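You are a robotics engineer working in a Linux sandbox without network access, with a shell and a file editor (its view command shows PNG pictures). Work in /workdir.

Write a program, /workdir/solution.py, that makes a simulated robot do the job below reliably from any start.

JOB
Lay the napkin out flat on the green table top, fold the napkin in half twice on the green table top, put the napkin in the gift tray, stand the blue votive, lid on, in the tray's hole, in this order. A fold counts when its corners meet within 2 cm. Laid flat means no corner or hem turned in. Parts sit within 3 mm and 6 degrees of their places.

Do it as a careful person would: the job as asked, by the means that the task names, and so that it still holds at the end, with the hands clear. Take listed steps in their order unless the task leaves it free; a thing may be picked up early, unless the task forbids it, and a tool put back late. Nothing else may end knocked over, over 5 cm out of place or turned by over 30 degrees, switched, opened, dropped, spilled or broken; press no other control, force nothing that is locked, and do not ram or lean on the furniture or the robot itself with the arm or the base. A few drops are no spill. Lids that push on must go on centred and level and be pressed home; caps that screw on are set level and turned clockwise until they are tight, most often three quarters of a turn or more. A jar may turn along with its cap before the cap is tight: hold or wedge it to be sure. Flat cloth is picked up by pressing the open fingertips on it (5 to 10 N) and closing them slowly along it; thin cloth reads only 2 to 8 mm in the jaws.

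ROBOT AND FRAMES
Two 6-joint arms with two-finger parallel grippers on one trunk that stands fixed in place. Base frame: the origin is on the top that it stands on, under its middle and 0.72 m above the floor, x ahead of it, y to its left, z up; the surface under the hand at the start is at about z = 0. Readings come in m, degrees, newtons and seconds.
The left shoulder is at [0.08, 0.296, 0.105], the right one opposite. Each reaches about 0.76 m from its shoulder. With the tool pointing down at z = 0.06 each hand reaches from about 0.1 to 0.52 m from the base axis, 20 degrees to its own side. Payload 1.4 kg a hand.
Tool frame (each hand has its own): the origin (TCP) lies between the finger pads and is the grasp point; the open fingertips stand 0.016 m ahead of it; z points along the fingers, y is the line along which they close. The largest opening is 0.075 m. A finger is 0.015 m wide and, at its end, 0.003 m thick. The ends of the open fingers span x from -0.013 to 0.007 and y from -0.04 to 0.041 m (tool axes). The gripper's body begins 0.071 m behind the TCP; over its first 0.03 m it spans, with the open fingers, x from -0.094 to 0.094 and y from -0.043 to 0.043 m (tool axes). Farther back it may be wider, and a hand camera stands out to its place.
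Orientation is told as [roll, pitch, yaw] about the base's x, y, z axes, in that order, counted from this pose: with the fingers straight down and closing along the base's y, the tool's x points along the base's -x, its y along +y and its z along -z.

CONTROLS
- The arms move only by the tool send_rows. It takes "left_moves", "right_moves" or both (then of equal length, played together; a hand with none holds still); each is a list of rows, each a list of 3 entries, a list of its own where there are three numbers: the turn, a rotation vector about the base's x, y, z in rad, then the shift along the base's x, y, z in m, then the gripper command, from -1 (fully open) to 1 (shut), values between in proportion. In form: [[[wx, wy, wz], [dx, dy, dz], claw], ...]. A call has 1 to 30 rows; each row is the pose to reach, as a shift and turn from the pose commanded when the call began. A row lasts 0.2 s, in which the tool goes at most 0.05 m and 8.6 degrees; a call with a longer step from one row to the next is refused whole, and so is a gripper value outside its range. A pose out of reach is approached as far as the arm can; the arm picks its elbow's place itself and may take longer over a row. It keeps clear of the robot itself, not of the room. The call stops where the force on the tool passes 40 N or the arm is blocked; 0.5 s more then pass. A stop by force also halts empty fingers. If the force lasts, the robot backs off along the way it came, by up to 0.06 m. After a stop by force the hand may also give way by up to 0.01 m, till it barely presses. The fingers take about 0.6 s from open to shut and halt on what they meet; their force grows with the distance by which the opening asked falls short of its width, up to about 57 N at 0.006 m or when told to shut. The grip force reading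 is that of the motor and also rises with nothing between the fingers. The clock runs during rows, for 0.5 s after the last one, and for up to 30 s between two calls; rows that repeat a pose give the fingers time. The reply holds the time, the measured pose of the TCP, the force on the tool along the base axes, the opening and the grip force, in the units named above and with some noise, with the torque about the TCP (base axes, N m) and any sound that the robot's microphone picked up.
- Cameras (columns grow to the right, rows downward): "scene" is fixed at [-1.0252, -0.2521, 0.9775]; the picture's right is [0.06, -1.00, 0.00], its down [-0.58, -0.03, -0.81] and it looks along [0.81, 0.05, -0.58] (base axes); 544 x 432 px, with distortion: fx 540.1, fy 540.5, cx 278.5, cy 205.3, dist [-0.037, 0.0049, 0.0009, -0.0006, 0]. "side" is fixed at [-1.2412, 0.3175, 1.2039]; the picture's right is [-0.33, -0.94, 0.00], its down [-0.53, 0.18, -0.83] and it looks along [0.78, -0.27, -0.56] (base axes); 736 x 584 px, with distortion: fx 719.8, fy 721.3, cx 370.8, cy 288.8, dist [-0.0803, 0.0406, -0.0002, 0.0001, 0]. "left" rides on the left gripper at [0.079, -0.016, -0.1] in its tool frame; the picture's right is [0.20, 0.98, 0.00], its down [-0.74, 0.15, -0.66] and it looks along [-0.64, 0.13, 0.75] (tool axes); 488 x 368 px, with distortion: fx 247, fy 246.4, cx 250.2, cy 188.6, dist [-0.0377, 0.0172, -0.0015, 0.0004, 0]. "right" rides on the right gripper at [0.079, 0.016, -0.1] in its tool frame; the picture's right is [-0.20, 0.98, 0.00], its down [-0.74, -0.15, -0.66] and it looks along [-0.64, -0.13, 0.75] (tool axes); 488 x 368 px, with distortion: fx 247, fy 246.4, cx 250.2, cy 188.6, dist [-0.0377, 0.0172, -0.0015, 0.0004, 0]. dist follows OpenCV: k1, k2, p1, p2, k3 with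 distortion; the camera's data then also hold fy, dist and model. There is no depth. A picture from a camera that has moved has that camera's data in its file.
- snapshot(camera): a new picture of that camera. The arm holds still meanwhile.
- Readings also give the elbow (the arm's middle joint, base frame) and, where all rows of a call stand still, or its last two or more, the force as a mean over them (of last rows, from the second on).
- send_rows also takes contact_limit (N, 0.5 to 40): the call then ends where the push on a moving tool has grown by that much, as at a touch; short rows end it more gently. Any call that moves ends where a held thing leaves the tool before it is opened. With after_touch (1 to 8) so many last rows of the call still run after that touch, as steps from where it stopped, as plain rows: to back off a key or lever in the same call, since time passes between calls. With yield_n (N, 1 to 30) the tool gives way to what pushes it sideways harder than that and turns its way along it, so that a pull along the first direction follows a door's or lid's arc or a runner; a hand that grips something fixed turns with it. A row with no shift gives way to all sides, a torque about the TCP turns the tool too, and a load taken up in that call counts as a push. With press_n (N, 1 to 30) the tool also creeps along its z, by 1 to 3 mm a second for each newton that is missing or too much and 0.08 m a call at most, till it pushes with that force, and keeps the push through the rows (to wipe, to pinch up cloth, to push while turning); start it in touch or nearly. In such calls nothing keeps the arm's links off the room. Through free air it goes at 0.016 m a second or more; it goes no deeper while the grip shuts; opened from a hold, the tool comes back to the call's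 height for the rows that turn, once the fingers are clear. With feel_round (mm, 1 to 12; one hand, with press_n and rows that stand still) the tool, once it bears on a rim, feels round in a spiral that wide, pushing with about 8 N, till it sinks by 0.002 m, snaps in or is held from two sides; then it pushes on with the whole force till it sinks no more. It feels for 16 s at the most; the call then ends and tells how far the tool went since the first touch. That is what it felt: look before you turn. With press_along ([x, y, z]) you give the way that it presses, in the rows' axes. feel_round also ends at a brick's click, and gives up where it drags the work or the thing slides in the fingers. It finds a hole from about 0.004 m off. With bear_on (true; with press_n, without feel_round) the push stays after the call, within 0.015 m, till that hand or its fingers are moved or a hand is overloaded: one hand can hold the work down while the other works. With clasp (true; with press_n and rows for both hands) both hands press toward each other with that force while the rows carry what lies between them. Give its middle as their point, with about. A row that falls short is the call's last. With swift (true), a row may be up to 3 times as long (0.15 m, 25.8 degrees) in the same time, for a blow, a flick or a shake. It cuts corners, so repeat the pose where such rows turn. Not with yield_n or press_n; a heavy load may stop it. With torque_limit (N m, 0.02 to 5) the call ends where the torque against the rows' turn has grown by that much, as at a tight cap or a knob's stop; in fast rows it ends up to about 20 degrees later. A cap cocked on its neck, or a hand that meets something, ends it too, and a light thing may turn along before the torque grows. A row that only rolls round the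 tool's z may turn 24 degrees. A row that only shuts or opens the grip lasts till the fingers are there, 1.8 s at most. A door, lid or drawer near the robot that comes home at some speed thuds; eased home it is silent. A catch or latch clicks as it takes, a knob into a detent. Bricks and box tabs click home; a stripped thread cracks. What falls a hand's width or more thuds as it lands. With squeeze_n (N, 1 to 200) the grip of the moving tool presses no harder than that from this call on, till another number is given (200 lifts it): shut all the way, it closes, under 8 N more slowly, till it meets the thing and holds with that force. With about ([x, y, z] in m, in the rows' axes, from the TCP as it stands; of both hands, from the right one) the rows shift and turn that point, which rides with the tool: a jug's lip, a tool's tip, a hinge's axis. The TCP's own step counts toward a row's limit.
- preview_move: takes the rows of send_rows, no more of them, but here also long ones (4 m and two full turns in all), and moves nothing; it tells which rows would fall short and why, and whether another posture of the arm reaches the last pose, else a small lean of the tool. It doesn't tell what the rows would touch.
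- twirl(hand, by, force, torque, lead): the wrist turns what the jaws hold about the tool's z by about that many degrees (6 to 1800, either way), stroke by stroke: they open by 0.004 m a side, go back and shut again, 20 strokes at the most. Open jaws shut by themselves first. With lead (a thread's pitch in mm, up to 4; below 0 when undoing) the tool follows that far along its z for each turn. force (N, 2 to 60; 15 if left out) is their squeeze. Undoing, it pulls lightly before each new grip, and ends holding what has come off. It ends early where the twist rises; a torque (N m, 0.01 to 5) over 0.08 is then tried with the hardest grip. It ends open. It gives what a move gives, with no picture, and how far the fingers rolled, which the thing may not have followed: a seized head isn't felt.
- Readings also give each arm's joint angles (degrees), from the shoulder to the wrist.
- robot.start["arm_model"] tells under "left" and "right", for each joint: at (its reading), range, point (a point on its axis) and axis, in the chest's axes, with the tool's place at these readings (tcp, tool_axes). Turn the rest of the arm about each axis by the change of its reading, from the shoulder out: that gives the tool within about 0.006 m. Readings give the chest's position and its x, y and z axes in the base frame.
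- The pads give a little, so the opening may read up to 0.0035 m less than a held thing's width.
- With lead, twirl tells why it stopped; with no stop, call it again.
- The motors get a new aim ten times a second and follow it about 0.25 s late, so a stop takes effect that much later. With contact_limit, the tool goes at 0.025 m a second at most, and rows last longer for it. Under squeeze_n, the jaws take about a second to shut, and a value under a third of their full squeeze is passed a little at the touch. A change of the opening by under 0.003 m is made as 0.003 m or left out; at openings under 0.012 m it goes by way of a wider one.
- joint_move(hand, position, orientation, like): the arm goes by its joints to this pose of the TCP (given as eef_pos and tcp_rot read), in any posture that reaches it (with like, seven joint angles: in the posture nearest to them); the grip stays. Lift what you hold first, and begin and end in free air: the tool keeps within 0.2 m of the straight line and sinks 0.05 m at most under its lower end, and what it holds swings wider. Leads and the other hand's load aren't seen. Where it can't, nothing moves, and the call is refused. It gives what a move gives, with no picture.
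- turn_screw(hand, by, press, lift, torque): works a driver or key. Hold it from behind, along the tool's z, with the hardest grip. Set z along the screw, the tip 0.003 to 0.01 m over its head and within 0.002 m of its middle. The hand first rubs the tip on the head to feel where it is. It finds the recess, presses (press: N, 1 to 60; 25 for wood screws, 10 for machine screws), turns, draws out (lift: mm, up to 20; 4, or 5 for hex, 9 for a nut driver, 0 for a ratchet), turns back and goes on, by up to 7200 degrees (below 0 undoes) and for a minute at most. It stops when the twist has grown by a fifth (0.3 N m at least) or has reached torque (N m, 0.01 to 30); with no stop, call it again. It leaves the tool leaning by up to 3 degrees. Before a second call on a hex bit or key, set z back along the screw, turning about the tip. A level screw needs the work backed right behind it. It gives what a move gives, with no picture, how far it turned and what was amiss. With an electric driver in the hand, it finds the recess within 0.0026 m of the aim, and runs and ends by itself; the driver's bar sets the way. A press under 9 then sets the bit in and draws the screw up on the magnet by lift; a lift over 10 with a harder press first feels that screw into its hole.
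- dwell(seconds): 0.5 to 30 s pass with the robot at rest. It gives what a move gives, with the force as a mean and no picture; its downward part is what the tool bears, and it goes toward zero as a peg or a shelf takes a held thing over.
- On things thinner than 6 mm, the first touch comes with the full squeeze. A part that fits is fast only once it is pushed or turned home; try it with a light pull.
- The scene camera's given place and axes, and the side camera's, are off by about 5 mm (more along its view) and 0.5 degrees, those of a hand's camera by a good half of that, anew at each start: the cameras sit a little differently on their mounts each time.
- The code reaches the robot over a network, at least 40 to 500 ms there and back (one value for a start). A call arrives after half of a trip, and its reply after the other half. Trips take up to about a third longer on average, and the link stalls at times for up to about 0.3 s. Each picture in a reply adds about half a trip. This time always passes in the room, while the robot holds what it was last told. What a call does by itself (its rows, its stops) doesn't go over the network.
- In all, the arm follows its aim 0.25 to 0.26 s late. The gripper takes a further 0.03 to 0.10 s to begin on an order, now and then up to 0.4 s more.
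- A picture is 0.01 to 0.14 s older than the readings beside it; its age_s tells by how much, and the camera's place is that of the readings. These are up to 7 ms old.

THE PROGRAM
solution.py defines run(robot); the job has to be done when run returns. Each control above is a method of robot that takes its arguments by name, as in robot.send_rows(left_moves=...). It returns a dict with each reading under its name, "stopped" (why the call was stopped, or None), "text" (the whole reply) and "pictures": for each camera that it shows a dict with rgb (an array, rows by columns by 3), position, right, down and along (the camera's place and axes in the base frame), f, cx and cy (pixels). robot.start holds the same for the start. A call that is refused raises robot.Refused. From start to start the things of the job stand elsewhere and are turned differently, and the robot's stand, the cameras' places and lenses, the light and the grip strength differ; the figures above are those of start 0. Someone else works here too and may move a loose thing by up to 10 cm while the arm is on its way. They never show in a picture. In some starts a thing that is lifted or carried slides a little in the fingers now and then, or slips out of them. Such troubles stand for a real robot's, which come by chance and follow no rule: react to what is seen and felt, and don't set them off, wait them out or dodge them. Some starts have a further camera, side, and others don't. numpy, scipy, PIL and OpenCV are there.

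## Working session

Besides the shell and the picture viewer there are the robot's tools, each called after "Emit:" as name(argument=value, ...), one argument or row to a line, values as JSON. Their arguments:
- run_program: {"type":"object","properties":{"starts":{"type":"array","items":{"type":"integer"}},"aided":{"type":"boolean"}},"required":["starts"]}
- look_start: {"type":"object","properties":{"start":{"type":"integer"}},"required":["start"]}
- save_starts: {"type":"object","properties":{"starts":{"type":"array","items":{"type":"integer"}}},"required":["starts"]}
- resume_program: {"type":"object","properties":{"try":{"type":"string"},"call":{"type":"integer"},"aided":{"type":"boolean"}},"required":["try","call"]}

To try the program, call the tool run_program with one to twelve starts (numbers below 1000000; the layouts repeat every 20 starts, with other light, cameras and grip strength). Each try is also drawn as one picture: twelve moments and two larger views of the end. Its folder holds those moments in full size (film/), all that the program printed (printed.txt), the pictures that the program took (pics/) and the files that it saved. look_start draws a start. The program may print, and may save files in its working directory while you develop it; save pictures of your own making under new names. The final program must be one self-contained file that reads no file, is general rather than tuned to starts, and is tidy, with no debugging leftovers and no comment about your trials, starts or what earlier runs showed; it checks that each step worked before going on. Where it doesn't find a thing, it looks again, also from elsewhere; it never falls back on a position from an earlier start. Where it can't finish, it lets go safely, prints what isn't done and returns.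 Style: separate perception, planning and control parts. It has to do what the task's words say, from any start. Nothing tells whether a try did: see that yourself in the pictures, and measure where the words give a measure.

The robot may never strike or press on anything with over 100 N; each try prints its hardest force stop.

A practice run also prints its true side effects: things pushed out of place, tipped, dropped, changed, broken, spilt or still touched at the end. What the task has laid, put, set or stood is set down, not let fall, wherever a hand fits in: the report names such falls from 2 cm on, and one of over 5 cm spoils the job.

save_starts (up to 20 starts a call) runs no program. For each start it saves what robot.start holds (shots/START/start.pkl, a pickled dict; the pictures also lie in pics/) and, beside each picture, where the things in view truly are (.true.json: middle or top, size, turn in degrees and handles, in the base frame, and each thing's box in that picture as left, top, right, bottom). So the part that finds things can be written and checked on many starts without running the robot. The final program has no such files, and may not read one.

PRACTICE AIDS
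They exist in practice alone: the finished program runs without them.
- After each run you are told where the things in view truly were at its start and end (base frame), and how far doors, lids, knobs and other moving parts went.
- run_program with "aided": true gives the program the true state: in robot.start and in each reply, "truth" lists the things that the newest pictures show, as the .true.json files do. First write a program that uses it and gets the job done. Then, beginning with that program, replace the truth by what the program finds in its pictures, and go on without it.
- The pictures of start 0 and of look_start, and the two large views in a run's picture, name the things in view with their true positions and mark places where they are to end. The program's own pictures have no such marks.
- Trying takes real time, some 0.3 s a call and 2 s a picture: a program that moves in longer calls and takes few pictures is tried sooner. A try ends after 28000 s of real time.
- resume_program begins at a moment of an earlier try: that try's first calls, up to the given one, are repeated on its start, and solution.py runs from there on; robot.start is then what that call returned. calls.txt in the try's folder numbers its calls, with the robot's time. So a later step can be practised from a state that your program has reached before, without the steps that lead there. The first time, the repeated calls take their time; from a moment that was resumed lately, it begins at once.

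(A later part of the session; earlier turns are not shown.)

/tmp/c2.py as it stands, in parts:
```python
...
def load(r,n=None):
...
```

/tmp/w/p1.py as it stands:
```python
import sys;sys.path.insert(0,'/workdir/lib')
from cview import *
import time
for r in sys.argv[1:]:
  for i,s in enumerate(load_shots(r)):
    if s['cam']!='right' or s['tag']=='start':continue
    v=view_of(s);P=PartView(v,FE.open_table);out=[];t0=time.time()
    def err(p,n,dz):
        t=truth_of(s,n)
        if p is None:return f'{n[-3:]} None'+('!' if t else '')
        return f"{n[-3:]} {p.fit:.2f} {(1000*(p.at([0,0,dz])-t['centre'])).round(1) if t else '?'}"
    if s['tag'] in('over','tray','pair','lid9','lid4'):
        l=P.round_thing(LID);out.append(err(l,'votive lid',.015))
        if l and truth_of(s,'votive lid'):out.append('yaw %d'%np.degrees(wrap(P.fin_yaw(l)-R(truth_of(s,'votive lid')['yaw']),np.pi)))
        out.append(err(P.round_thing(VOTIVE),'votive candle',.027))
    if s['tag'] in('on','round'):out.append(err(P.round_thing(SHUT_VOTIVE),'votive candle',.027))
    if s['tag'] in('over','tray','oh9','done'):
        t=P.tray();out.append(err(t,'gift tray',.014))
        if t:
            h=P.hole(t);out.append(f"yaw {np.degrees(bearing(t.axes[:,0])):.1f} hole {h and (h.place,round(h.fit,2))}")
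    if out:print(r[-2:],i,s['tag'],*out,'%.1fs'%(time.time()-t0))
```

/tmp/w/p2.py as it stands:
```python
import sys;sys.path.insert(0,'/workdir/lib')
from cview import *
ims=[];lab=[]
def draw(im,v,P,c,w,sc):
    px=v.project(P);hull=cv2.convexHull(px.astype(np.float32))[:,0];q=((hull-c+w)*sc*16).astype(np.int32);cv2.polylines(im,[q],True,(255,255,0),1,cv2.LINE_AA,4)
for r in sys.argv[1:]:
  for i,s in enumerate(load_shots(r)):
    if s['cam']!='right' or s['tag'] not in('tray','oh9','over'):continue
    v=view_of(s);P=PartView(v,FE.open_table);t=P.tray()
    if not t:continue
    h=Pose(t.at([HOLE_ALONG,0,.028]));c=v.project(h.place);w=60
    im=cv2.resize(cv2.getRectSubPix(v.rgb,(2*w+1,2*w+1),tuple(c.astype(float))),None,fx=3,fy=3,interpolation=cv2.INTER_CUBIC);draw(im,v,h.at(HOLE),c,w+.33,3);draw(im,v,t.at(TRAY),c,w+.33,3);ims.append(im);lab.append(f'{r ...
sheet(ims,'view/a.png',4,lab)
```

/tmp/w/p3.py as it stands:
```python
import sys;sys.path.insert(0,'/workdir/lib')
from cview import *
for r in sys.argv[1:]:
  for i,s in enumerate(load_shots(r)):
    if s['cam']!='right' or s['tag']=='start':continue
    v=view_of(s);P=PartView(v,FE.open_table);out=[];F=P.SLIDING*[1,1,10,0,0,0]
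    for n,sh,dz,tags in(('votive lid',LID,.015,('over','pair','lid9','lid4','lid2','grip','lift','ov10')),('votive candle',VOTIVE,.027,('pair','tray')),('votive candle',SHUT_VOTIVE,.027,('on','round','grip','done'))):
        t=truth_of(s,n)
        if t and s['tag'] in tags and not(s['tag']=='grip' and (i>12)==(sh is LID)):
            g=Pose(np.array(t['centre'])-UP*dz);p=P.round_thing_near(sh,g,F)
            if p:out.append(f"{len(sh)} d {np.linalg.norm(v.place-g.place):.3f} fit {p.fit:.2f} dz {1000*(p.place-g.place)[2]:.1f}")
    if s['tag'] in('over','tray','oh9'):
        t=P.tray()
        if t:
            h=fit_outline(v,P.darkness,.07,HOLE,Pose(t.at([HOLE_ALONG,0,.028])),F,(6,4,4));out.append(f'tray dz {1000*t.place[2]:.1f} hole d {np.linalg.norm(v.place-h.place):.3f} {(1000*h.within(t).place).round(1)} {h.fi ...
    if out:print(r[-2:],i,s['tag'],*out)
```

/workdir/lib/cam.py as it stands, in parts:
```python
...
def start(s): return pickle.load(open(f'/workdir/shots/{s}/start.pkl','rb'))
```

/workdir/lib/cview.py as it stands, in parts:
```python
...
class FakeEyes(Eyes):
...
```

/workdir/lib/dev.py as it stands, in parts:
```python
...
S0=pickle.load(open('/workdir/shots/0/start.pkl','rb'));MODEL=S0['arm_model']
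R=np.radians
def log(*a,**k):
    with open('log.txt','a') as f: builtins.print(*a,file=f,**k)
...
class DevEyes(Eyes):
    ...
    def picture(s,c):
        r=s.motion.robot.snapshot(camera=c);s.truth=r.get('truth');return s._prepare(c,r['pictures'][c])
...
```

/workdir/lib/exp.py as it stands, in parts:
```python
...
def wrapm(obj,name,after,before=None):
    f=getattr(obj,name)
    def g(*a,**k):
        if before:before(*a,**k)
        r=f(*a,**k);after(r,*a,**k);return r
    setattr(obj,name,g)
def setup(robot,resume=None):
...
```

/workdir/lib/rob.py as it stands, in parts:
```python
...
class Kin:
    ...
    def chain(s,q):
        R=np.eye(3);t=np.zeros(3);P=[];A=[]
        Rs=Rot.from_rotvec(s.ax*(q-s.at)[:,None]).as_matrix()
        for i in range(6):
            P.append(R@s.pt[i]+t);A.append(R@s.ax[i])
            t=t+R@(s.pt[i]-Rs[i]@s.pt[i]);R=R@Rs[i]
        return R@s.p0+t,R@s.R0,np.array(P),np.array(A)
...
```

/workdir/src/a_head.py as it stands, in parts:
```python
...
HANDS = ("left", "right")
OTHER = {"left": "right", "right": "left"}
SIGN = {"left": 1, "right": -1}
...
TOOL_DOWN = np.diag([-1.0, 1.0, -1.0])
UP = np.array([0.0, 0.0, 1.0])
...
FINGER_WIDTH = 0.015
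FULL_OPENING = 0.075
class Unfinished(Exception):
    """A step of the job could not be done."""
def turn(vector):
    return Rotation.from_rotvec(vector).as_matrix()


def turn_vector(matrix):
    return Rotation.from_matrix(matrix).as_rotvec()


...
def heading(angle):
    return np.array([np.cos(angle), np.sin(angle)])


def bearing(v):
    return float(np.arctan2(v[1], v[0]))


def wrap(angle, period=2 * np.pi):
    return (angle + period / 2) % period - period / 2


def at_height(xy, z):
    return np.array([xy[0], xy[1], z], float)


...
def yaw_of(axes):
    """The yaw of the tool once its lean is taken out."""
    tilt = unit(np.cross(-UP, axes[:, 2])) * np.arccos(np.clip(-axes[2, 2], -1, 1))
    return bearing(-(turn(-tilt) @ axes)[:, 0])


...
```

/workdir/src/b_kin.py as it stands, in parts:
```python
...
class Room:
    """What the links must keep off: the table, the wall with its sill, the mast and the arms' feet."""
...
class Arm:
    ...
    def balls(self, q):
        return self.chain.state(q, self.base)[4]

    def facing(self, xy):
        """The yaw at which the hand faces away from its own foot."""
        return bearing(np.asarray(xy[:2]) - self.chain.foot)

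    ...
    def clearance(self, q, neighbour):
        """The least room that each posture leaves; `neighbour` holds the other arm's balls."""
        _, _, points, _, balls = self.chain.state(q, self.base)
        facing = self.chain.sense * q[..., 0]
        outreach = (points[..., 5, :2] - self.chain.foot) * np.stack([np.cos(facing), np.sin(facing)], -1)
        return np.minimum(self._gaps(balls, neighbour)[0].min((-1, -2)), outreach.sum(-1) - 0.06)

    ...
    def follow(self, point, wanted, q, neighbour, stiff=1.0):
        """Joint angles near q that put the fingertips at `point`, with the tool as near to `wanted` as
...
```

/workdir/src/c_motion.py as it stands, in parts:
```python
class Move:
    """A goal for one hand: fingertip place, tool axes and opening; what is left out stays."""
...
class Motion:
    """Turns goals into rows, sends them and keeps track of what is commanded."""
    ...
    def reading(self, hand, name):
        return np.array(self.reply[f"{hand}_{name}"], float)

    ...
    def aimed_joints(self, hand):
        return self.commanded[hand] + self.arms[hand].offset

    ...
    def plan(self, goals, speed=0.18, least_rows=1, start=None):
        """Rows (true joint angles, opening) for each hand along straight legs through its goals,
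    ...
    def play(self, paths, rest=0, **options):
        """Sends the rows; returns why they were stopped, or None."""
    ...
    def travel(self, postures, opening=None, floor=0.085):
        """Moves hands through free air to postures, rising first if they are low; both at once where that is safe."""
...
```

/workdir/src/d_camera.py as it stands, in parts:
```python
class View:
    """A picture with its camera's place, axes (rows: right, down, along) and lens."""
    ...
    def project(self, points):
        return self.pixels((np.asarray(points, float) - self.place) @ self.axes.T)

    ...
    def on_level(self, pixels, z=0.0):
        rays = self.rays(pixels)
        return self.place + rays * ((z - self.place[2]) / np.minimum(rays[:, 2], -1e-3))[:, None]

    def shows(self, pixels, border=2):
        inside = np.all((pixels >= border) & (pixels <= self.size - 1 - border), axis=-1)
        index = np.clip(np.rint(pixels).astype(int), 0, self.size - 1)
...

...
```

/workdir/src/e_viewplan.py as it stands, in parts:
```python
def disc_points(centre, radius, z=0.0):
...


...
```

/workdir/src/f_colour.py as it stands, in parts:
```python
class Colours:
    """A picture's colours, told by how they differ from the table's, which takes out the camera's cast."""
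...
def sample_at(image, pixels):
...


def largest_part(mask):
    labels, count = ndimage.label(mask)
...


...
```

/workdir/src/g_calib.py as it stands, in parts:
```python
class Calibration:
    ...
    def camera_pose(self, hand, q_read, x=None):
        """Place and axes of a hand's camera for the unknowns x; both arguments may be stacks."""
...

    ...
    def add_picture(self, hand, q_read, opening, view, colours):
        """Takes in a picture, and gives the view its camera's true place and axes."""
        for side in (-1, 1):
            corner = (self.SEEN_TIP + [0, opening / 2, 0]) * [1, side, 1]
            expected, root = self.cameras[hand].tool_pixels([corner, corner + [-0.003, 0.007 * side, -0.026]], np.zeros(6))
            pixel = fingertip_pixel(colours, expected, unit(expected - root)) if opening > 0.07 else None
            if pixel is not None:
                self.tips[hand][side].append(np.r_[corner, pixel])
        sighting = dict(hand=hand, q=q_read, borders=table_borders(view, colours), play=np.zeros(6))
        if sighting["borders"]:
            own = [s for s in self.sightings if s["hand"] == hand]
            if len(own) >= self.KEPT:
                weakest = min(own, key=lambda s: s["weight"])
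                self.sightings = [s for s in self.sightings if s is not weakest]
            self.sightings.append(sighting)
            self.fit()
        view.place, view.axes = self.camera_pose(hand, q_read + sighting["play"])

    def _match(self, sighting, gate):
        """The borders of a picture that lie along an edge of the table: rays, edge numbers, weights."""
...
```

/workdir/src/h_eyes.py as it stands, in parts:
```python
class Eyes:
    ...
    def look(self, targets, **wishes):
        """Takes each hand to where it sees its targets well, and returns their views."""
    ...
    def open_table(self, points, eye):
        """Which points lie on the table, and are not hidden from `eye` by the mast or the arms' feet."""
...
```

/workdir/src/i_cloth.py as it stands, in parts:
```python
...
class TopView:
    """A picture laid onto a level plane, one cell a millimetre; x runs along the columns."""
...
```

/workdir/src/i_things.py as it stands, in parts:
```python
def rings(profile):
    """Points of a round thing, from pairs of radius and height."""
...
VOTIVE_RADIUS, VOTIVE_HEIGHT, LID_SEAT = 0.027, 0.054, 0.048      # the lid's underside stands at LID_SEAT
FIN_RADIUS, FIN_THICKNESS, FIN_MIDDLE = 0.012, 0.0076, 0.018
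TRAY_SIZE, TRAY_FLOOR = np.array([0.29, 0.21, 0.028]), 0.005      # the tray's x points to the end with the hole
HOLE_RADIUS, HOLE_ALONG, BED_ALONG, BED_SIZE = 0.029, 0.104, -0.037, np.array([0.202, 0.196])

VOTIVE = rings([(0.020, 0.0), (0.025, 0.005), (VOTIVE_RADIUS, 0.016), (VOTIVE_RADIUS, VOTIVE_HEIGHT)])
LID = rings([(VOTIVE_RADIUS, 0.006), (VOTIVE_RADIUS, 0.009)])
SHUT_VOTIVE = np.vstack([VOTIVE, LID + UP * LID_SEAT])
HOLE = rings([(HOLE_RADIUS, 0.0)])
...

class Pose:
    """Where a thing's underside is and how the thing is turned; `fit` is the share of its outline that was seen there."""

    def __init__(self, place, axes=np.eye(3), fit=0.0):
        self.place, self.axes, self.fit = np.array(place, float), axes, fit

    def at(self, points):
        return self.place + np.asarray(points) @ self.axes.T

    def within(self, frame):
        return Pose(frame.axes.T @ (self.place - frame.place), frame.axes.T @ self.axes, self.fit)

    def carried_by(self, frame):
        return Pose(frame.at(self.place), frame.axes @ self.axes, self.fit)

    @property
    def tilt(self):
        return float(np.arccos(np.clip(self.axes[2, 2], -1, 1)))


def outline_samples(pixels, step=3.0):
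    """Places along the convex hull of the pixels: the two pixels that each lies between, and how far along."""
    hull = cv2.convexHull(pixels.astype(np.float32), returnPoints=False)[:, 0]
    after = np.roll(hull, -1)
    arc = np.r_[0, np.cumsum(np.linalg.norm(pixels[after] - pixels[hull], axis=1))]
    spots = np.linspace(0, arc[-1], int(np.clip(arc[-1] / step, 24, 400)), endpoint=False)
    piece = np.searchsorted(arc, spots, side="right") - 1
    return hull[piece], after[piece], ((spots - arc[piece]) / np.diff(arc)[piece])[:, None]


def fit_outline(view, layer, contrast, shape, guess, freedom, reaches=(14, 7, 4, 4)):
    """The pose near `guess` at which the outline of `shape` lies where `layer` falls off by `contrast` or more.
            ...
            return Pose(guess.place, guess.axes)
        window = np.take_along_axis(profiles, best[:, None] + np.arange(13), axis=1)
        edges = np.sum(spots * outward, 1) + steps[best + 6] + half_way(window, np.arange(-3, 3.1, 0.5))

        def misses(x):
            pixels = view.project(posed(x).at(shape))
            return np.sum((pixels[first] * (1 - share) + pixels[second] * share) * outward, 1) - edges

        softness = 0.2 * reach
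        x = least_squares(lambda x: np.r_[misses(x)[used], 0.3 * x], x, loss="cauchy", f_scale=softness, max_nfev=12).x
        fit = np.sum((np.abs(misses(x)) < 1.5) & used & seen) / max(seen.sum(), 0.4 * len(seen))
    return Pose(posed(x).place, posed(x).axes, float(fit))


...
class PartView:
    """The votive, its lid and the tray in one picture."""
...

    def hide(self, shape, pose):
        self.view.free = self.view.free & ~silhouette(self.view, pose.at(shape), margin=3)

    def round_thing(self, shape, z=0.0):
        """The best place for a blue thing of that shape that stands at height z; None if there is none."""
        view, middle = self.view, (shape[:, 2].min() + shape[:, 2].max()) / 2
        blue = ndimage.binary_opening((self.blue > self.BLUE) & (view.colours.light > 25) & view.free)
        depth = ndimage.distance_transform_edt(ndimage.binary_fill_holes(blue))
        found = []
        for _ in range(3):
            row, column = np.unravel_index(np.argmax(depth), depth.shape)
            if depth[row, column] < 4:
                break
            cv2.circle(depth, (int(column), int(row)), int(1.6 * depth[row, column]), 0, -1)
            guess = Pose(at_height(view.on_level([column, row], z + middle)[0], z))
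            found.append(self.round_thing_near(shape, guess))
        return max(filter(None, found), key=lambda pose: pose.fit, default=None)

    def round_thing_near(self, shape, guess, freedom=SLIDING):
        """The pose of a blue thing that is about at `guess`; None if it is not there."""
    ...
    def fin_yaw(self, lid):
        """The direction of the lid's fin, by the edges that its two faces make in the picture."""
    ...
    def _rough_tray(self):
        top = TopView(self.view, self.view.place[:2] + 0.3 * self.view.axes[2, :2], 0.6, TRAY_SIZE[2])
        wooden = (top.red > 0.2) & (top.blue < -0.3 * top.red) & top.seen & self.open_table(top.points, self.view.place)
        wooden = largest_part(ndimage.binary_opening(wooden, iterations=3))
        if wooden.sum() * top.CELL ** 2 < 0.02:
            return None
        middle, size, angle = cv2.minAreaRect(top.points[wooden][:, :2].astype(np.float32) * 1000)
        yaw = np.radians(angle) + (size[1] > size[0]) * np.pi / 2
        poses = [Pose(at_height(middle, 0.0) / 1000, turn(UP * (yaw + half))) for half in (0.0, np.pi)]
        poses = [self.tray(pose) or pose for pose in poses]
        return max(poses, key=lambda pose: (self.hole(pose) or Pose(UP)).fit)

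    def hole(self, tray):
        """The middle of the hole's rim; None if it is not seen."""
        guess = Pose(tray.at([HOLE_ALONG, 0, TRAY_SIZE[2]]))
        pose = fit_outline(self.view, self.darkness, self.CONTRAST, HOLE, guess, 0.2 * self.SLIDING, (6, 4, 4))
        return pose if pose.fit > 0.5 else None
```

```bash
cd /workdir; python - <<'E'
s=open('src/i_things.py').read()
s=s.replace("HOLE_RADIUS, HOLE_ALONG, BED_ALONG, BED_SIZE = 0.029, 0.104, -0.037, np.array([0.202, 0.196])",
"HOLE_RADIUS, HOLE_MIDDLE = 0.028, np.array([0.1025, 0.0, 0.024])\nBED_MIDDLE, BED_SIZE = np.array([-0.037, 0.0, TRAY_FLOOR]), np.array([0.202, 0.196])")
s=s.replace("LID = rings([(VOTIVE_RADIUS, 0.006), (VOTIVE_RADIUS, 0.009)])","LID = rings([(VOTIVE_RADIUS, 0.007), (VOTIVE_RADIUS, 0.011)])")
s=s.replace("SHUT_VOTIVE = np.vstack([VOTIVE, LID + UP * LID_SEAT])","SHUT_VOTIVE = np.vstack([VOTIVE, LID + UP * (LID_SEAT - 0.001)])")
s=s.replace("""        guess = Pose(tray.at([HOLE_ALONG, 0, TRAY_SIZE[2]]))
        pose = fit_outline(self.view, self.darkness, self.CONTRAST, HOLE, guess, 0.2 * self.SLIDING, (6, 4, 4))
        return pose if pose.fit > 0.5 else None""","""        pose = fit_outline(self.view, self.darkness, self.CONTRAST, HOLE, Pose(tray.at(HOLE_MIDDLE)), 0.2 * self.SLIDING, (6, 4, 4))
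        return pose if pose.fit > 0.7 else None""")
s=s.replace("""        return max(poses, key=lambda pose: (self.hole(pose) or Pose(UP)).fit)""","""        return next((pose for pose in poses if self.hole(pose)), None)""")
s=s.replace("""        depth = ndimage.distance_transform_edt(ndimage.binary_fill_holes(blue))
""","""        blue[blue] = self.open_table(view.on_level(np.argwhere(blue)[:, ::-1], z + middle), UP) if blue.any() else []
        depth = ndimage.distance_transform_edt(ndimage.binary_fill_holes(blue))
""")
# Pose moves to the head
i=s.index("class Pose:");j=s.index("def outline_samples");pose=s[i:j];s=s[:i]+s[j:]
open('src/i_things.py','w').write(s)
h=open('src/a_head.py').read()
open('src/a_head.py','w').write(h+"\n\n"+pose.rstrip()+"\n")
g=open('src/g_calib.py').read()
g=g.replace("""        view.place, view.axes = self.camera_pose(hand, q_read + sighting["play"])
""","""        view.place, view.axes = self.camera_pose(hand, q_read + sighting["play"])
        view.tool = Pose(*self.arms[hand].tip(q_read + sighting["play"] + self.arms[hand].offset))
""").replace("gives the view its camera's true place and axes.","gives the view the true poses of its camera and of the fingertips.")
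open('src/g_calib.py','w').write(g)
E
cat > src/k_partplan.py <<'E'
def cheapest_posture(arm, tips, axes, costs, rise, neighbour=None):
    """Of these fingertip places and tool axes, the cheapest that the arm reaches with room to spare, also `rise`
    higher: its cost and joint angles. The cost is infinite if there is none."""
    outward = at_height(heading(arm.facing(tips.mean(0))), 0.0)
    (q, reached), (above, reached_above) = arm.reach(tips, axes), arm.reach(tips + UP * rise + 0.006 * outward, axes)
    room = np.minimum(arm.clearance(q, neighbour), arm.clearance(above, neighbour))
    costs = costs + 0.3 * (q[:, 5] / np.radians(100)) ** 4 + 20 * np.maximum(0.02 - room, 0)
    costs = np.where(reached & reached_above & (room > 0), costs, np.inf)
    return float(costs.min()), q[np.argmin(costs)]


def grip_tips(shape, pose, axes):
    """Where the fingertips go to hold the lid by its fin, or the votive by its sides."""
    height, depth = (FIN_MIDDLE, 0.003) if shape is LID else (0.04, 0.007)
    return pose.place + UP * height + axes[..., 2] * (depth - 0.6 * FINGER_WIDTH * np.abs(axes[..., 2, :1]))


def part_grip(arm, shape, pose, fin_yaw=None):
    """The cost and the joint angles of the best grip on the lid or the votive."""
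    yaws = YAWS if fin_yaw is None else YAWS + fin_yaw
    yaw, lean = (x.ravel() for x in np.meshgrid(yaws, np.radians([0, 10, -10, 20, -20, 30, -30, 40, -40])))
    axes = turn(yaw[:, None] * UP) @ TOOL_DOWN @ turn(lean[:, None] * [0.0, 1.0, 0.0])
    askew = 0.0 if fin_yaw is None else np.abs(wrap(yaw - fin_yaw, np.pi))
    costs = (lean / np.radians(25)) ** 2 + np.where(askew < np.radians(50), (askew / np.radians(20)) ** 2, np.inf)
    return cheapest_posture(arm, grip_tips(shape, pose, axes), axes, costs, 0.035)


def upright_axes(held, yaw):
    """Tool axes of about that yaw with which a thing stands upright that is `held` in the tool's frame."""
    axes = turn(np.asarray(yaw)[..., None] * UP) @ TOOL_DOWN
    own_up = axes @ held.axes[:, 2]
    return turn(np.cross(own_up, UP) * np.arccos(np.clip(own_up[..., 2:], -1, 1))
                / (np.linalg.norm(own_up[..., :2], axis=-1, keepdims=True) + 1e-9)) @ axes


def part_placing(arm, held, place, roll):
    """The cost and the joint angles with which a held thing stands upright at `place`, the wrist's roll near `roll`."""
    axes = upright_axes(held, YAWS)
    costs = 0.1 * np.abs(wrap(YAWS - arm.facing(place) - roll))
    return cheapest_posture(arm, place - axes @ held.place, axes, costs, 0.04)
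E
cat > src/n_parts.py <<'E'
class Parts:
    """What the hands do with the lid, the votive and the tray."""

    SQUEEZE, TOUCH, PRESS_HOME = 30, 5, 10
    MOVED = 0.012        # a thing that is farther than this from where it was seen has been moved

    def __init__(self, motion, eyes):
        self.motion, self.eyes = motion, eyes

    def see(self, camera):
        return PartView(self.eyes.picture(camera), self.eyes.open_table)

    def nearest_hand(self, point):
        return min(HANDS, key=lambda h: np.linalg.norm(point[:2] - self.motion.arms[h].chain.foot))

    def search(self, find, radius, last=None):
        """Looks for a thing with a hand: where it was last, where the scene camera sees it, then all over the table.
        Returns its pose and the view, or raises Unfinished."""
        def places():
            if last is not None:
                yield last.place, radius + 0.06
            seen = find(self.see("scene"))
            if seen:
                yield seen.place, radius + 0.03
            x0, x1, y0, y1 = self.eyes.calibration.extent
            for hand, y in itertools.product(HANDS[::-1], (0.3, 0.45, -0.15)):
                foot = self.motion.arms[hand].chain.foot
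                if y0 + 0.05 < foot[1] + SIGN[hand] * y < y1:
                    yield np.array([0.7 * x0 + 0.3 * x1, foot[1] + SIGN[hand] * y]), 0.24

        for place, reach in places():
            hand = self.nearest_hand(place)
            view = PartView(self.eyes.look({hand: disc_points(place, reach)}, lowest=0.12)[0], self.eyes.open_table)
            pose = find(view)
            if pose:
                return pose, view
        raise Unfinished("a thing was not found")

    def shift(self, hand, by, axes=None, **options):
        return self.motion.go({hand: Move(self.motion.aim(hand)[0] + by, axes)}, **options)

    def holds(self, hand, shape):
        width = FIN_THICKNESS if shape is LID else 2 * VOTIVE_RADIUS
        return -0.004 < self.motion.reading(hand, "opening") - width < 0.003

    def let_go(self, hand, opening, rise):
        self.motion.go({hand: Move(opening=opening)}, least_rows=3, rest=1)
        self.shift(hand, UP * rise, speed=0.12, rest=1)

    def take(self, hand, shape, pose, q):
        """Grips the lid or the votive in posture q, looking on the way down.
        Returns its pose in the tool's frame, or None if it has not been taken."""
        motion, arm = self.motion, self.motion.arms[hand]
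        tip, axes = arm.tip(q)
        opening, rise = (0.04, 0.03) if shape is LID else (FULL_OPENING, 0.052)
        above = arm.follow(tip + UP * max(rise, 0.075), axes, q, motion.balls(OTHER[hand]))[0]
        if motion.travel({hand: above}, FULL_OPENING, floor=0.088) or motion.go({hand: Move(tip + UP * rise, axes)}, rest=1):
            return None
        for _ in range(3):
            view = self.see(hand)
            pose = view.round_thing_near(shape, pose)
            miss = None if pose is None else grip_tips(shape, pose, axes) - view.view.tool.place
            if miss is None or np.linalg.norm(miss[:2]) > 2 * self.MOVED:
                break
            if np.linalg.norm(miss) < 0.0035:
                motion.go({hand: Move(opening=0.0)}, least_rows=3, rest=1, squeeze_n=self.SQUEEZE)
                if not self.holds(hand, shape):
                    break
                held = pose.within(view.view.tool)
                return Pose(held.place * [1, 0, 1], held.axes)
            aim = motion.aim(hand)[0]
            if motion.go({hand: [Move(aim + miss * [1, 1, 0], opening=opening), Move(aim + miss)]},
                         speed=0.05, least_rows=2, rest=1, contact_limit=self.TOUCH + 2):
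                break
        self.let_go(hand, FULL_OPENING, max(0.095 - motion.aim(hand)[0][2], 0.02))
        return None

    def carry(self, hand, shape, held, place, clear):
        """Brings the held thing above `place`, its underside at the height `clear`. Returns whether it got there."""
        motion, arm = self.motion, self.motion.arms[hand]
        tip, axes = motion.aim(hand)
        cost, q = part_placing(arm, held, place, wrap(yaw_of(axes) - arm.facing(tip)))
        if not np.isfinite(cost):
            return False
        end, end_axes = arm.tip(q)
        lift = Move(tip + UP * max(clear - (tip + axes @ held.place)[2], 0.0))
        over = Move(end + UP * (clear - place[2]), end_axes)
        if motion.plan({hand: [lift, over]})[1] < 0.004:
            stopped = motion.go({hand: [lift, over]}, speed=0.14, rest=1)
        else:
            above = arm.follow(over.point, end_axes, q, motion.balls(OTHER[hand]))[0]
            stopped = motion.travel({hand: above}, floor=over.point[2] - 0.005)
        return not stopped and self.holds(hand, shape)

    def lower(self, hand, shape, held, target, heights):
        """Lowers the held thing through these heights over its place, which `target` finds in each new picture.
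        Returns its pose in the tool's frame and the place, once it is upright and centred at the last height."""
        motion, place = self.motion, None
        for height in heights + heights[-1:] * 3:
            view = self.see(hand)
            tool = view.view.tool
            thing = view.held(shape, held.carried_by(tool), tool.axes[:, 1])
            if thing is None or not self.holds(hand, shape):
                return held, None
            held = thing.within(tool)
            view.hide(shape, thing)
            place = target(view)
            if place is None:
                return held, None
            miss = place + UP * height - thing.place
            if height == heights[-1] and np.linalg.norm(miss * [1, 1, 0.3]) < 0.0018 and thing.tilt < np.radians(3.5):
                break
            axes = upright_axes(held, yaw_of(motion.aim(hand)[1]))
            by = place + UP * height - axes @ held.place - tool.place
            paths, short = motion.plan({hand: [Move(motion.aim(hand)[0] + by * [1, 1, 0], axes), Move(motion.aim(hand)[0] + by)]}, 0.08)
            askew = turn_vector(motion.arms[hand].tip(paths[hand][-1][0])[1] @ axes.T)
            if np.linalg.norm(miss[:2]) > 2 * self.MOVED or short > 0.003 or np.linalg.norm(askew) > 0.04 or motion.play(paths, rest=1):
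                return held, None
        return held, place

    def seat(self, hand, held, place, force):
        """Sets the held thing down on the place right under it, feeling for the way in, and presses it home."""
        motion = self.motion

        def height():
            return held.carried_by(Pose(*motion.tip(hand))).place[2] - place[2]
        self.shift(hand, -UP * (height() + 0.006), speed=0.025, contact_limit=self.TOUCH)
        feel = dict(feel_round=4) if height() > 0.001 else {}
        motion.play({hand: [(motion.aimed_joints(hand), 0.0)] * 6}, press_n=force, press_along=[0, 0, -1], **feel)
        return height() < 0.001
E
cat > solution.py <<'E'
import sys; sys.path.insert(0,'/workdir/lib')
from x import *
def run(robot):
    J=setup(robot,'013_start4');m,e,H=J.motion,J.eyes,J.hands;P=Parts(m,e);K={}
    def tr(r,c):
        for t in e.truth or []:
            if 'centre' in t:K[t['name'][-3:]]=t
    def st(tag,r=None):
        log(tag,m.reply['clock'],r,'tip',m.tip(Rr)[0],'open',m.reply['right_opening'],*[f"{k} {K[k]['centre']} {K[k]['tilt']}" for k in('lid','dle') if k in K])
    wrapm(e,'picture',tr);wrapm(P,'see',lambda r,c:st('   see '+e.tag))
    def mh(r,goals,*a,**k):
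        if 'contact_limit' in k:log('   guarded',bool(r),m.tip(Rr)[0])
    wrapm(m,'go',mh)
    e.tag='cal';e.look({h:disc_points([.2,0],.2) for h in HANDS})
    def setdown(h,held):
        if m.opening[h]<.02:
            if m.reading(h,'opening')>.003:P.shift(h,-UP*(held.carried_by(Pose(*m.tip(h))).place[2]+.004),contact_limit=4)
            P.let_go(h,.075,.07)
    lid=vot=None
    for k in range(4):
        e.tag='findv';vot,v=P.search(lambda v:v.round_thing(VOTIVE),.03,vot);st('votive',vot.place)
        e.tag='findl';lid,v=P.search(lambda v:v.round_thing(LID),.03,lid);fin=v.fin_yaw(lid);st('lid',(lid.place,round(np.degrees(fin))))
        h=P.nearest_hand(lid.place);cost,q=part_grip(m.arms[h],LID,lid,fin);log('grip',cost,np.degrees(q).round())
        e.tag='takel';held=P.take(h,LID,lid,q);st('took',held and held.place)
        if not held:continue
        def target(view):
            nonlocal vot
            p=view.round_thing_near(VOTIVE,vot) or view.round_thing(VOTIVE)
            if p:vot=p;log('      target',p.place,round(p.fit,2));return p.place+UP*LID_SEAT
        place=None
        for j in range(3):
            r=P.carry(h,LID,held,vot.place+UP*LID_SEAT,.088);st('carried',r)
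            if not P.holds(h,LID):break
            e.tag='lowl';held,place=P.lower(h,LID,held,target,[.025,.025]);st('lowered',(held.place,place))
            if place is not None:break
        if place is None:setdown(h,held);continue
        ok=P.seat(h,held,place,10);e.tag='seatl';P.see(h);st('seated',(ok,held.carried_by(Pose(*m.tip(h))).place-place))
        P.let_go(h,.075,.045);e.tag='checkl';v=P.see(h);s=v.round_thing_near(SHUT_VOTIVE,vot);st('check',s and (s.place,s.fit))
        break
    tray=None
    for k in range(4):
        e.tag='findt';tray,v=P.search(lambda v:v.tray(),.15,tray);st('tray',tray.place)
        e.tag='finds';vot,v=P.search(lambda v:v.round_thing(SHUT_VOTIVE),.03,vot);st('votive',vot.place)
        h=P.nearest_hand(vot.place);cost,q=part_grip(m.arms[h],SHUT_VOTIVE,vot);log('grip',cost,np.degrees(q).round())
        e.tag='takes';held=P.take(h,SHUT_VOTIVE,vot,q);st('took',held and held.place)
        if not held:continue
        def target(view):
            nonlocal tray
            t=view.tray(tray)
            if t:
                tray=t;p=view.hole(t);log('      target',t.at(HOLE_MIDDLE),round(t.fit,2),p and (p.place,round(p.fit,2)))
                return (p.place if p else t.at(HOLE_MIDDLE))+UP*(TRAY_FLOOR-HOLE_MIDDLE[2])
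        place=None
        for j in range(3):
            r=P.carry(h,SHUT_VOTIVE,held,tray.at(HOLE_MIDDLE*[1,1,0]+UP*TRAY_FLOOR),.058);st('carried',r)
            if not P.holds(h,SHUT_VOTIVE):break
            e.tag='lows';held,place=P.lower(h,SHUT_VOTIVE,held,target,[.04,.04]);st('lowered',(held.place,place))
            if place is not None:break
        if place is None:setdown(h,held);continue
        ok=P.seat(h,held,place,6);e.tag='seats';P.see(h);st('seated',(ok,held.carried_by(Pose(*m.tip(h))).place-place))
        P.let_go(h,.075,.075);e.tag='checks';v=P.see(h);s=v.round_thing_near(SHUT_VOTIVE,Pose(place));st('check',s and (s.place-place,s.fit))
        break
E
python - <<'E'
import sys;sys.path.insert(0,'/workdir/lib')
from cview import *
for n in list(range(20))+[20,21,28,36,39,59,1000,1019]:
    S=pickle.load(open(f'shots/{n}/start.pkl','rb'));v=View(S['pictures']['scene']);v.colours=Colours(v);P=PartView(v,FakeEyes(.6*(n%20==19)).open_table);t0=time.time()
    print(n,[p and (p.place.round(3).tolist(),round(p.fit,2)) for p in(P.round_thing(VOTIVE),P.round_thing(LID),P.tray())],round(time.time()-t0,1))
E
```

```text
0 [([0.062, -0.56, -0.011], 1.0), ([0.018, -0.649, -0.002], 1.0), None] 0.4
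1 [([0.01, -0.446, -0.0], 1.0), ([0.025, -0.656, -0.003], 1.0), None] 0.3
2 [([0.058, -0.577, -0.025], 1.0), ([0.036, -0.659, -0.007], 1.0), None] 0.3
3 [([0.035, -0.593, -0.003], 1.0), ([0.06, -0.783, -0.004], 1.0), ([0.231, -0.668, -0.019], 1.0)] 0.4
4 [([0.039, -0.453, -0.023], 1.0), ([0.019, -0.768, -0.006], 1.0), None] 0.3
5 [([0.035, -0.49, -0.007], 1.0), ([0.044, -0.638, -0.003], 1.0), None] 0.3
6 [([0.027, -0.55, 0.002], 1.0), ([0.013, -0.655, -0.002], 1.0), ([0.211, -0.672, -0.003], 1.0)] 0.4
7 [([0.044, -0.538, -0.002], 1.0), ([0.002, -0.77, -0.002], 1.0), None] 0.3
8 [None, ([0.015, -0.669, -0.002], 1.0), ([0.208, -0.684, 0.002], 1.0)] 0.4
9 [([0.027, -0.521, -0.001], 1.0), ([0.029, -0.66, -0.002], 1.0), ([0.222, -0.67, -0.004], 1.0)] 0.3
10 [([0.008, -0.484, -0.001], 1.0), ([0.044, -0.618, -0.002], 1.0), None] 0.3
11 [([0.086, -0.47, -0.004], 0.88), ([0.029, -0.675, -0.003], 1.0), None] 0.3
12 [None, ([0.048, -0.701, 0.0], 1.0), ([0.226, -0.671, 0.004], 1.0)] 0.5
13 [([0.076, -0.605, -0.025], 1.0), ([0.035, -0.743, -0.02], 1.0), None] 0.3
14 [([0.02, -0.559, -0.002], 1.0), ([0.02, -0.745, -0.006], 1.0), ([0.213, -0.665, -0.02], 1.0)] 0.4
15 [([0.028, -0.652, -0.0], 0.92), ([0.046, -0.746, -0.026], 1.0), ([0.227, -0.676, -0.038], 1.0)] 0.4
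16 [([0.02, -0.456, -0.008], 1.0), ([0.034, -0.761, 0.0], 1.0), ([0.213, -0.657, -0.003], 1.0)] 0.3
17 [([0.054, -0.452, -0.005], 1.0), ([0.025, -0.574, -0.003], 1.0), None] 0.3
18 [([0.102, -0.591, -0.034], 1.0), ([0.041, -0.729, -0.001], 1.0), None] 0.3
19 [([0.094, 0.153, -0.003], 1.0), ([0.023, -0.111, -0.004], 1.0), ([0.226, -0.074, -0.01], 0.86)] 0.3
20 [([0.081, -0.54, -0.022], 1.0), ([0.024, -0.625, -0.001], 1.0), None] 0.3
21 [([0.037, -0.473, -0.025], 1.0), ([0.035, -0.672, -0.004], 1.0), None] 0.3
28 [([0.021, -0.548, -0.001], 1.0), ([0.035, -0.652, -0.002], 1.0), ([0.225, -0.664, 0.005], 1.0)] 0.4
36 [([0.031, -0.482, -0.002], 1.0), ([0.042, -0.774, -0.005], 1.0), ([0.228, -0.678, -0.012], 1.0)] 0.5
39 [([0.102, 0.142, -0.01], 1.0), ([0.095, 0.149, -0.0], 0.92), None] 0.3
59 [([0.112, 0.149, -0.019], 1.0), ([0.028, -0.108, -0.005], 1.0), None] 0.3
1000 [None, ([0.013, -0.622, -0.004], 1.0), ([0.216, -0.666, 0.004], 1.0)] 0.3
1019 [([0.114, 0.141, -0.028], 1.0), ([0.025, -0.114, -0.014], 1.0), ([0.231, -0.079, -0.019], 0.87)] 0.4
```

```bash
cd /workdir; python - <<'E'
s=open('src/i_things.py').read()
a=s.index("        softness = 0.2 * reach\n");b=s.index("        fit = np.sum(")
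s=s[:a]+"""        for _ in range(5):
            miss = misses(x)
            slopes = np.array([misses(x + 0.01 * e) - miss for e in np.eye(len(x))]).T / 0.01
            weights = used * 40 / used.sum() / (1 + (miss / (0.2 * reach)) ** 2)
            x = x - np.linalg.solve(slopes.T * weights @ slopes + np.eye(len(x)), slopes.T @ (weights * miss) + x)
"""+s[b:]
s=s.replace("""        return next((pose for pose in poses if self.hole(pose)), None)
""","""        return max(poses, key=self._hole_contrast)

    def _hole_contrast(self, tray):
        inner, outer = (self.view.project(tray.at(HOLE * scale + HOLE_MIDDLE)) for scale in (0.8, 1.2))
        darker = (sample_at(self.darkness, inner) - sample_at(self.darkness, outer))[self.view.shows(inner) & self.view.shows(outer)]
        return np.percentile(darker, 30) if len(darker) > 15 else 0.03
""")
open('src/i_things.py','w').write(s)
E
sed -i '/^from scipy.optimize import least_squares/d' src/a_head.py; grep -n least_squares src/*.py
python - <<'E'
import sys;sys.path.insert(0,'/workdir/lib')
from cview import *
for n in list(range(20))+[20,21,28,36,39,59,1000,1019]:
    S=pickle.load(open(f'/workdir/shots/{n}/start.pkl','rb'));v=View(S['pictures']['scene']);v.colours=Colours(v);P=PartView(v,FakeEyes(.6*(n%20==19)).open_table);t0=time.time()
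    print(n,[p and (p.place.round(3).tolist(),round(p.fit,2),round(np.degrees(bearing(p.axes[:,0])))) for p in(P.round_thing(VOTIVE),P.round_thing(LID),P.tray())],round(time.time()-t0,1))
E
sed -i 's/Pose(t.at(\[HOLE_ALONG,0,.028\]))/Pose(t.at(HOLE_MIDDLE))/' /tmp/w/p2.py /tmp/w/p3.py; python /tmp/w/p1.py 040_start0 040_start6 040_start10 | cut -c1-170
```

```text
0 [([0.051, -0.557, -0.001], 1.0, 0), ([0.017, -0.648, -0.0], 1.0, 0), None] 0.4
1 [([0.01, -0.446, 0.0], 1.0, 0), ([0.023, -0.655, -0.0], 1.0, 0), None] 0.3
2 [([0.033, -0.561, -0.002], 1.0, 0), ([0.03, -0.654, -0.001], 1.0, 0), None] 0.3
3 [([0.033, -0.592, -0.0], 1.0, 0), ([0.058, -0.782, -0.001], 1.0, 0), ([0.224, -0.665, -0.008], 1.0, 90)] 0.4
4 [([0.014, -0.45, -0.001], 1.0, 0), ([0.013, -0.765, -0.001], 1.0, 0), None] 0.3
5 [([0.028, -0.488, -0.001], 1.0, 0), ([0.041, -0.637, -0.0], 1.0, 0), None] 0.3
6 [([0.028, -0.55, 0.001], 1.0, 0), ([0.012, -0.655, -0.0], 1.0, 0), ([0.21, -0.672, -0.001], 1.0, 90)] 0.3
7 [([0.042, -0.537, 0.0], 1.0, 0), ([0.0, -0.769, -0.0], 1.0, 0), None] 0.3
8 [None, ([0.016, -0.669, -0.0], 1.0, 0), ([0.208, -0.684, 0.001], 1.0, 90)] 0.3
9 [([0.026, -0.521, 0.0], 1.0, 0), ([0.028, -0.659, -0.0], 1.0, 0), ([0.22, -0.669, -0.002], 1.0, 89)] 0.3
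10 [([0.007, -0.484, 0.0], 1.0, 0), ([0.043, -0.618, -0.0], 1.0, 0), None] 0.2
11 [([0.083, -0.469, -0.0], 0.88, 0), ([0.027, -0.674, -0.0], 1.0, 0), None] 0.3
12 [None, ([0.049, -0.701, 0.0], 1.0, 0), ([0.227, -0.671, 0.002], 1.0, 91)] 0.3
13 [([0.049, -0.598, -0.002], 1.0, 0), ([0.014, -0.733, -0.001], 1.0, 0), None] 0.3
14 [([0.019, -0.559, -0.0], 1.0, 0), ([0.017, -0.744, -0.001], 1.0, 0), ([0.206, -0.662, -0.009], 1.0, 90)] 0.3
15 [([0.027, -0.651, 0.0], 0.92, 0), ([0.031, -0.73, -0.001], 1.0, 0), ([0.206, -0.661, -0.008], 0.95, 90)] 0.3
16 [([0.02, -0.463, -0.0], 1.0, 0), ([0.034, -0.761, 0.0], 1.0, 0), ([0.213, -0.657, -0.002], 1.0, 90)] 0.3
17 [([0.05, -0.452, -0.0], 1.0, 0), ([0.023, -0.573, -0.0], 1.0, 0), None] 0.3
18 [([0.056, -0.578, -0.0], 1.0, 0), ([0.039, -0.729, -0.0], 1.0, 0), None] 0.3
19 [([0.092, 0.154, -0.0], 1.0, 0), ([0.021, -0.11, -0.001], 1.0, 0), ([0.221, -0.072, -0.004], 0.87, 90)] 0.3
20 [([0.056, -0.533, -0.001], 1.0, 0), ([0.023, -0.624, -0.0], 1.0, 0), None] 0.3
21 [([0.017, -0.461, -0.001], 1.0, 0), ([0.032, -0.67, -0.001], 1.0, 0), None] 0.3
28 [([0.02, -0.548, 0.0], 1.0, 0), ([0.034, -0.652, -0.0], 1.0, 0), ([0.226, -0.664, 0.003], 1.0, 90)] 0.3
36 [([0.03, -0.481, 0.0], 1.0, 0), ([0.04, -0.771, -0.001], 1.0, 0), ([0.221, -0.673, -0.004], 1.0, 90)] 0.3
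39 [([0.094, 0.15, -0.001], 1.0, 0), ([0.096, 0.149, -0.001], 0.92, 0), None] 0.2
59 [([0.096, 0.157, -0.0], 1.0, 0), ([0.025, -0.105, -0.001], 1.0, 0), None] 0.2
1000 [None, ([0.014, -0.622, -0.001], 1.0, 0), ([0.216, -0.666, 0.002], 1.0, 90)] 0.3
1019 [([0.087, 0.157, -0.001], 1.0, 0), ([0.013, -0.102, -0.001], 1.0, 0), ([0.216, -0.069, -0.007], 0.85, 90)] 0.3
t0 3 over lid 1.00 [12.   0.5 -0.3] yaw 0 dle None! ray 1.00 [12.7  1.1 -3.9] yaw 90.1 hole (array([ 0.224, -0.566,  0.02 ]), 1.0) 0.4s
t0 4 tray lid None! dle 0.80 [ 0.5 -1.5 -4.7] ray 1.00 [ 5.6 -2.5 -1. ] yaw 89.9 hole (array([ 0.216, -0.57 ,  0.023]), 1.0) 0.3s
t0 5 pair lid 1.00 [ 6.1 -4.   1.6] yaw 3 dle 1.00 [ 6.3 -1.9 -1. ] 0.1s
t0 6 lid9 lid 1.00 [ 5.8 -3.8  1.4] yaw 0 dle None! 0.1s
t0 7 lid4 lid 1.00 [ 6.1 -4.3  1.9] yaw -4 dle None! 0.1s
t0 15 on dle 0.96 [ 2.1 -1.4  1.2] 0.0s
t0 16 round dle 0.97 [ 2.1 -3.   1.1] 0.0s
t0 18 oh9 ray None! 0.3s
t0 22 done ray 1.00 [ 0.6 -3.   0.1] yaw 90.3 hole None 0.3s
t6 3 over lid 1.00 [7.  9.8 0. ] yaw -29 dle None! ray 1.00 [ 6.8  8.5 -5.7] yaw 89.4 hole (array([ 0.219, -0.558,  0.018]), 1.0) 0.4s
t6 4 tray lid None! dle 0.96 [-2.2 11.  -1.7] ray 0.94 [ 3.6 10.1 -1.5] yaw 90.0 hole (array([ 0.215, -0.557,  0.023]), 1.0) 0.3s
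t6 5 pair lid 1.00 [8.6 5.5 3.7] yaw 2 dle 1.00 [9.7 6.4 0.8] 0.1s
t6 6 lid9 lid 1.00 [ 5.8 -0.4  1.7] yaw 2 dle None! 0.1s
t6 7 lid4 lid 1.00 [ 5.7 -1.6  0.6] yaw -2 dle None! 0.1s
t6 15 on dle 1.00 [ 3.9 -2.3 -0.2] 0.0s
t6 16 round dle 0.95 [ 0.8 -4.6  0.5] 0.0s
t6 18 oh9 ray 1.00 [-0.5  0.7 -1. ] yaw 90.2 hole (array([ 0.21 , -0.566,  0.023]), 0.7) 0.3s
t6 22 done ray 1.00 [-0.5  0.4 -1. ] yaw 90.2 hole None 0.3s
10 3 over lid 1.00 [ 9.5 13.5  0.7] yaw 2 dle None! ray 1.00 [ 9.9 13.6 -3. ] yaw 90.0 hole (array([ 0.222, -0.553,  0.021]), 1.0) 0.4s
10 4 tray lid None! dle None! ray 0.89 [-0.9 -3.8  4.3] yaw 89.0 hole (array([ 0.211, -0.57 ,  0.028]), 1.0) 0.3s
10 5 pair lid 1.00 [-0.8 -2.9  4.7] yaw -2 dle 1.00 [-1.4 -0.6  3.5] 0.1s
10 6 lid9 lid 1.00 [-0.9 -1.8  4.3] yaw -2 dle None! 0.1s
10 7 lid4 lid 1.00 [-2.1  0.5  5.7] yaw -2 dle None! 0.1s
10 15 on dle 0.93 [-6.4 -2.1  2.8] 0.0s
10 16 round dle 0.71 [-5.9 -3.2  3.1] 0.0s
10 18 oh9 ray None! 0.2s
10 22 done ray 0.97 [-3.9 -0.9 -1.6] yaw 90.3 hole None 0.3s
```

```bash
cd /workdir; python - <<'E'
s=open('src/i_things.py').read()
a=s.index("        top = TopView(self.view, self.view.place[:2]");b=s.index("        yaw = np.radians(angle)")
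s=s[:a]+"""        colours = self.view.colours
        wooden = self._on_table((colours.red > 0.2) & (colours.blue < -0.3 * colours.red), TRAY_SIZE[2])
        pixels = np.argwhere(largest_part(ndimage.binary_opening(wooden, iterations=2)))[::3, ::-1]
        if len(pixels) < 100:
            return None
        middle, size, angle = cv2.minAreaRect(self.view.on_level(pixels, 0.02)[:, :2].astype(np.float32) * 1000)
"""+s[b:]
s=s.replace("""        blue = ndimage.binary_opening((self.blue > self.BLUE) & (view.colours.light > 25) & view.free)
        blue[blue] = self.open_table(view.on_level(np.argwhere(blue)[:, ::-1], z + middle), UP) if blue.any() else []
""","""        blue = ndimage.binary_opening(self._on_table(self.blue > self.BLUE, z + middle))
""")
s=s.replace("""    def hide(self, shape, pose):""","""    def _on_table(self, mask, z):
        \"\"\"The part of the mask that may show something at height z over the table.\"\"\"
        mask = mask & self.view.free & (self.view.colours.light > 25)
        if mask.any():
            mask[mask] = self.open_table(self.view.on_level(np.argwhere(mask)[:, ::-1], z), UP)
        return mask

    def hide(self, shape, pose):""")
open('src/i_things.py','w').write(s)
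E
python - <<'E'
import sys;sys.path.insert(0,'/workdir/lib')
from cview import *
for n in list(range(20))+[20,21,28,36,39,59,1000,1019]:
    S=pickle.load(open(f'/workdir/shots/{n}/start.pkl','rb'));v=View(S['pictures']['scene']);v.colours=Colours(v);P=PartView(v,FakeEyes(.6*(n%20==19)).open_table);t0=time.time()
    print(n,[p and (p.place.round(3).tolist(),round(p.fit,2),round(np.degrees(bearing(p.axes[:,0])))) for p in(P.tray(),)],end=';')
m=Motion(type('r',(),dict(start=S0)),MODEL);a=m.arms['right'];a.room=Room(.448,[x.chain.foot for x in m.arms.values()])
for p,f in[((.05,-.79),-76),((.012,-.777),-164),((.034,-.772),-31),((0,-.87),0),((0,-.87),90),((.03,-.59),166)]:
    c,q=part_grip(a,LID,Pose(at_height(p,0)),R(f));t,ax=a.tip(q);held=Pose(at_height(p,0)).within(Pose(t,ax));print(p,round(c,2),np.degrees(q).round(),t,ax[:,2])
    for v in[(.012,-.444),(.03,-.66)]:
        c,q=part_placing(a,held,at_height(v,.048),0);print('    ',round(c,2),np.degrees(q).round(),held.carried_by(Pose(*a.tip(q))).place,held.carried_by(Pose(*a.tip(q))).tilt)
for p in[(.012,-.444),(-.02,-.43),(.03,-.66)]:
    c,q=part_grip(a,SHUT_VOTIVE,Pose(at_height(p,0)));print(p,c,np.degrees(q).round(),a.tip(q)[0])
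E
```

```text
0 [([0.222, -0.694, -0.0], 0.93, 90)];1 [([0.204, -0.657, -0.004], 1.0, 90)];2 [([0.227, -0.661, -0.009], 0.98, 90)];3 [([0.224, -0.665, -0.008], 1.0, 90)];4 [([0.216, -0.678, -0.007], 1.0, 90)];5 [([0.229, -0.673, -0.006], 0.99, 90)];6 [([0.21, -0.672, -0.001], 1.0, 90)];7 [([0.203, -0.666, -0.005], 0.93, 90)];8 [([0.208, -0.684, 0.001], 1.0, 90)];9 [([0.22, -0.669, -0.002], 1.0, 89)];10 [([0.219, -0.659, -0.002], 1.0, 90)];11 [([0.221, -0.663, -0.005], 1.0, 90)];12 [([0.227, -0.671, 0.002], 1.0, 91)];13 [([0.224, -0.672, -0.007], 0.93, 89)];14 [([0.206, -0.662, -0.009], 1.0, 90)];15 [([0.206, -0.662, -0.009], 0.93, 90)];16 [([0.213, -0.657, -0.002], 1.0, 90)];17 [([0.207, -0.654, -0.007], 1.0, 90)];18 [([0.231, -0.675, -0.0], 0.92, 90)];19 [([0.221, -0.072, -0.005], 0.87, 90)];20 [([0.23, -0.668, -0.001], 0.93, 90)];21 [([0.217, -0.677, -0.007], 1.0, 90)];28 [([0.227, -0.664, 0.003], 1.0, 90)];36 [([0.222, -0.674, -0.005], 1.0, 90)];39 [([0.22, -0.073, -0.003], 0.83, 90)];59 [([0.227, -0.07, -0.005], 0.89, 90)];1000 [([0.216, -0.666, 0.002], 1.0, 90)];1019 [([0.218, -0.071, -0.009], 0.85, 90)];(0.05, -0.79) 0.64 [-92.  41.  70.  50.  85. -15.] [ 0.05  -0.79   0.018] [ 0.083 -0.332 -0.94 ]
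     0.32 [-116.  -34.  138.   65.   74.  -54.] [ 0.012 -0.444  0.048] 0.0
     0.01 [-95.  10. 104.  46.  88.  -5.] [ 0.03  -0.66   0.048] 0.0
(0.012, -0.777) 0.22 [-97.  51.  51.  74.  99.  67.] [ 0.012 -0.777  0.017] [-0.167 -0.048 -0.985]
     0.13 [-106.  -28.  135.   66.   83.  -45.] [ 0.012 -0.444  0.048] 0.0
     0.01 [-95.  19.  91.  60.  89.  -5.] [ 0.03  -0.66   0.048] 1.4901161193847656e-08
(0.034, -0.772) 0.2 [-92.  49.  55.  71.  81. -61.] [ 0.034 -0.772  0.017] [ 0.149 -0.089 -0.985]
     0.13 [-106.  -28.  135.   66.   83.  -45.] [ 0.012 -0.444  0.048] 1.4901161193847656e-08
     0.01 [-95.  19.  91.  60.  89.  -5.] [ 0.03  -0.66   0.048] 2.1073424255447017e-08
(0, -0.87) 7.63 [-90.  49.  61.  40. 117.  38.] [ 0.001 -0.869  0.02 ] [-0.455 -0.455 -0.766]
     inf [-133.   -7.  126.   86.   61. -116.] [ 0.005 -0.438  0.044] 0.20464731089806884
     0.01 [-96.  -7. 128.  19.  86.  -5.] [ 0.03  -0.66   0.048] 1.4901161193847656e-08
(0, -0.87) 1.44 [-97.  52.  52.  45.  87.  -6.] [-0.    -0.869  0.019] [-0.    -0.5   -0.866]
     inf [-125.  -15.  129.   85.   66. -116.] [ 0.014 -0.432  0.049] 0.1165992161597118
     0.01 [-96.   1. 116.  33.  87.  -5.] [ 0.03  -0.66   0.048] 1.4901161193847656e-08
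(0.03, -0.59) 0.09 [-88.  10. 115.  54.  90. -74.] [ 0.03  -0.59   0.015] [-0. -0. -1.]
     0.09 [-98. -19. 131.  68.  90. -38.] [ 0.012 -0.444  0.048] 0.0
     0.01 [-94.  30.  77.  73.  90.  -4.] [ 0.03  -0.66   0.048] 1.4901161193847656e-08
(0.012, -0.444) 0.012615373037308435 [-120.  -19.  138.   61.   90.   45.] [ 0.012 -0.444  0.033]
(-0.02, -0.43) 0.02587970602659206 [-133.  -19.  138.   61.   90.   47.] [-0.02  -0.43   0.033]
(0.03, -0.66) 9.791018692166545e-07 [-94.  31.  83.  66.  90.  -4.] [ 0.03  -0.66   0.033]
```

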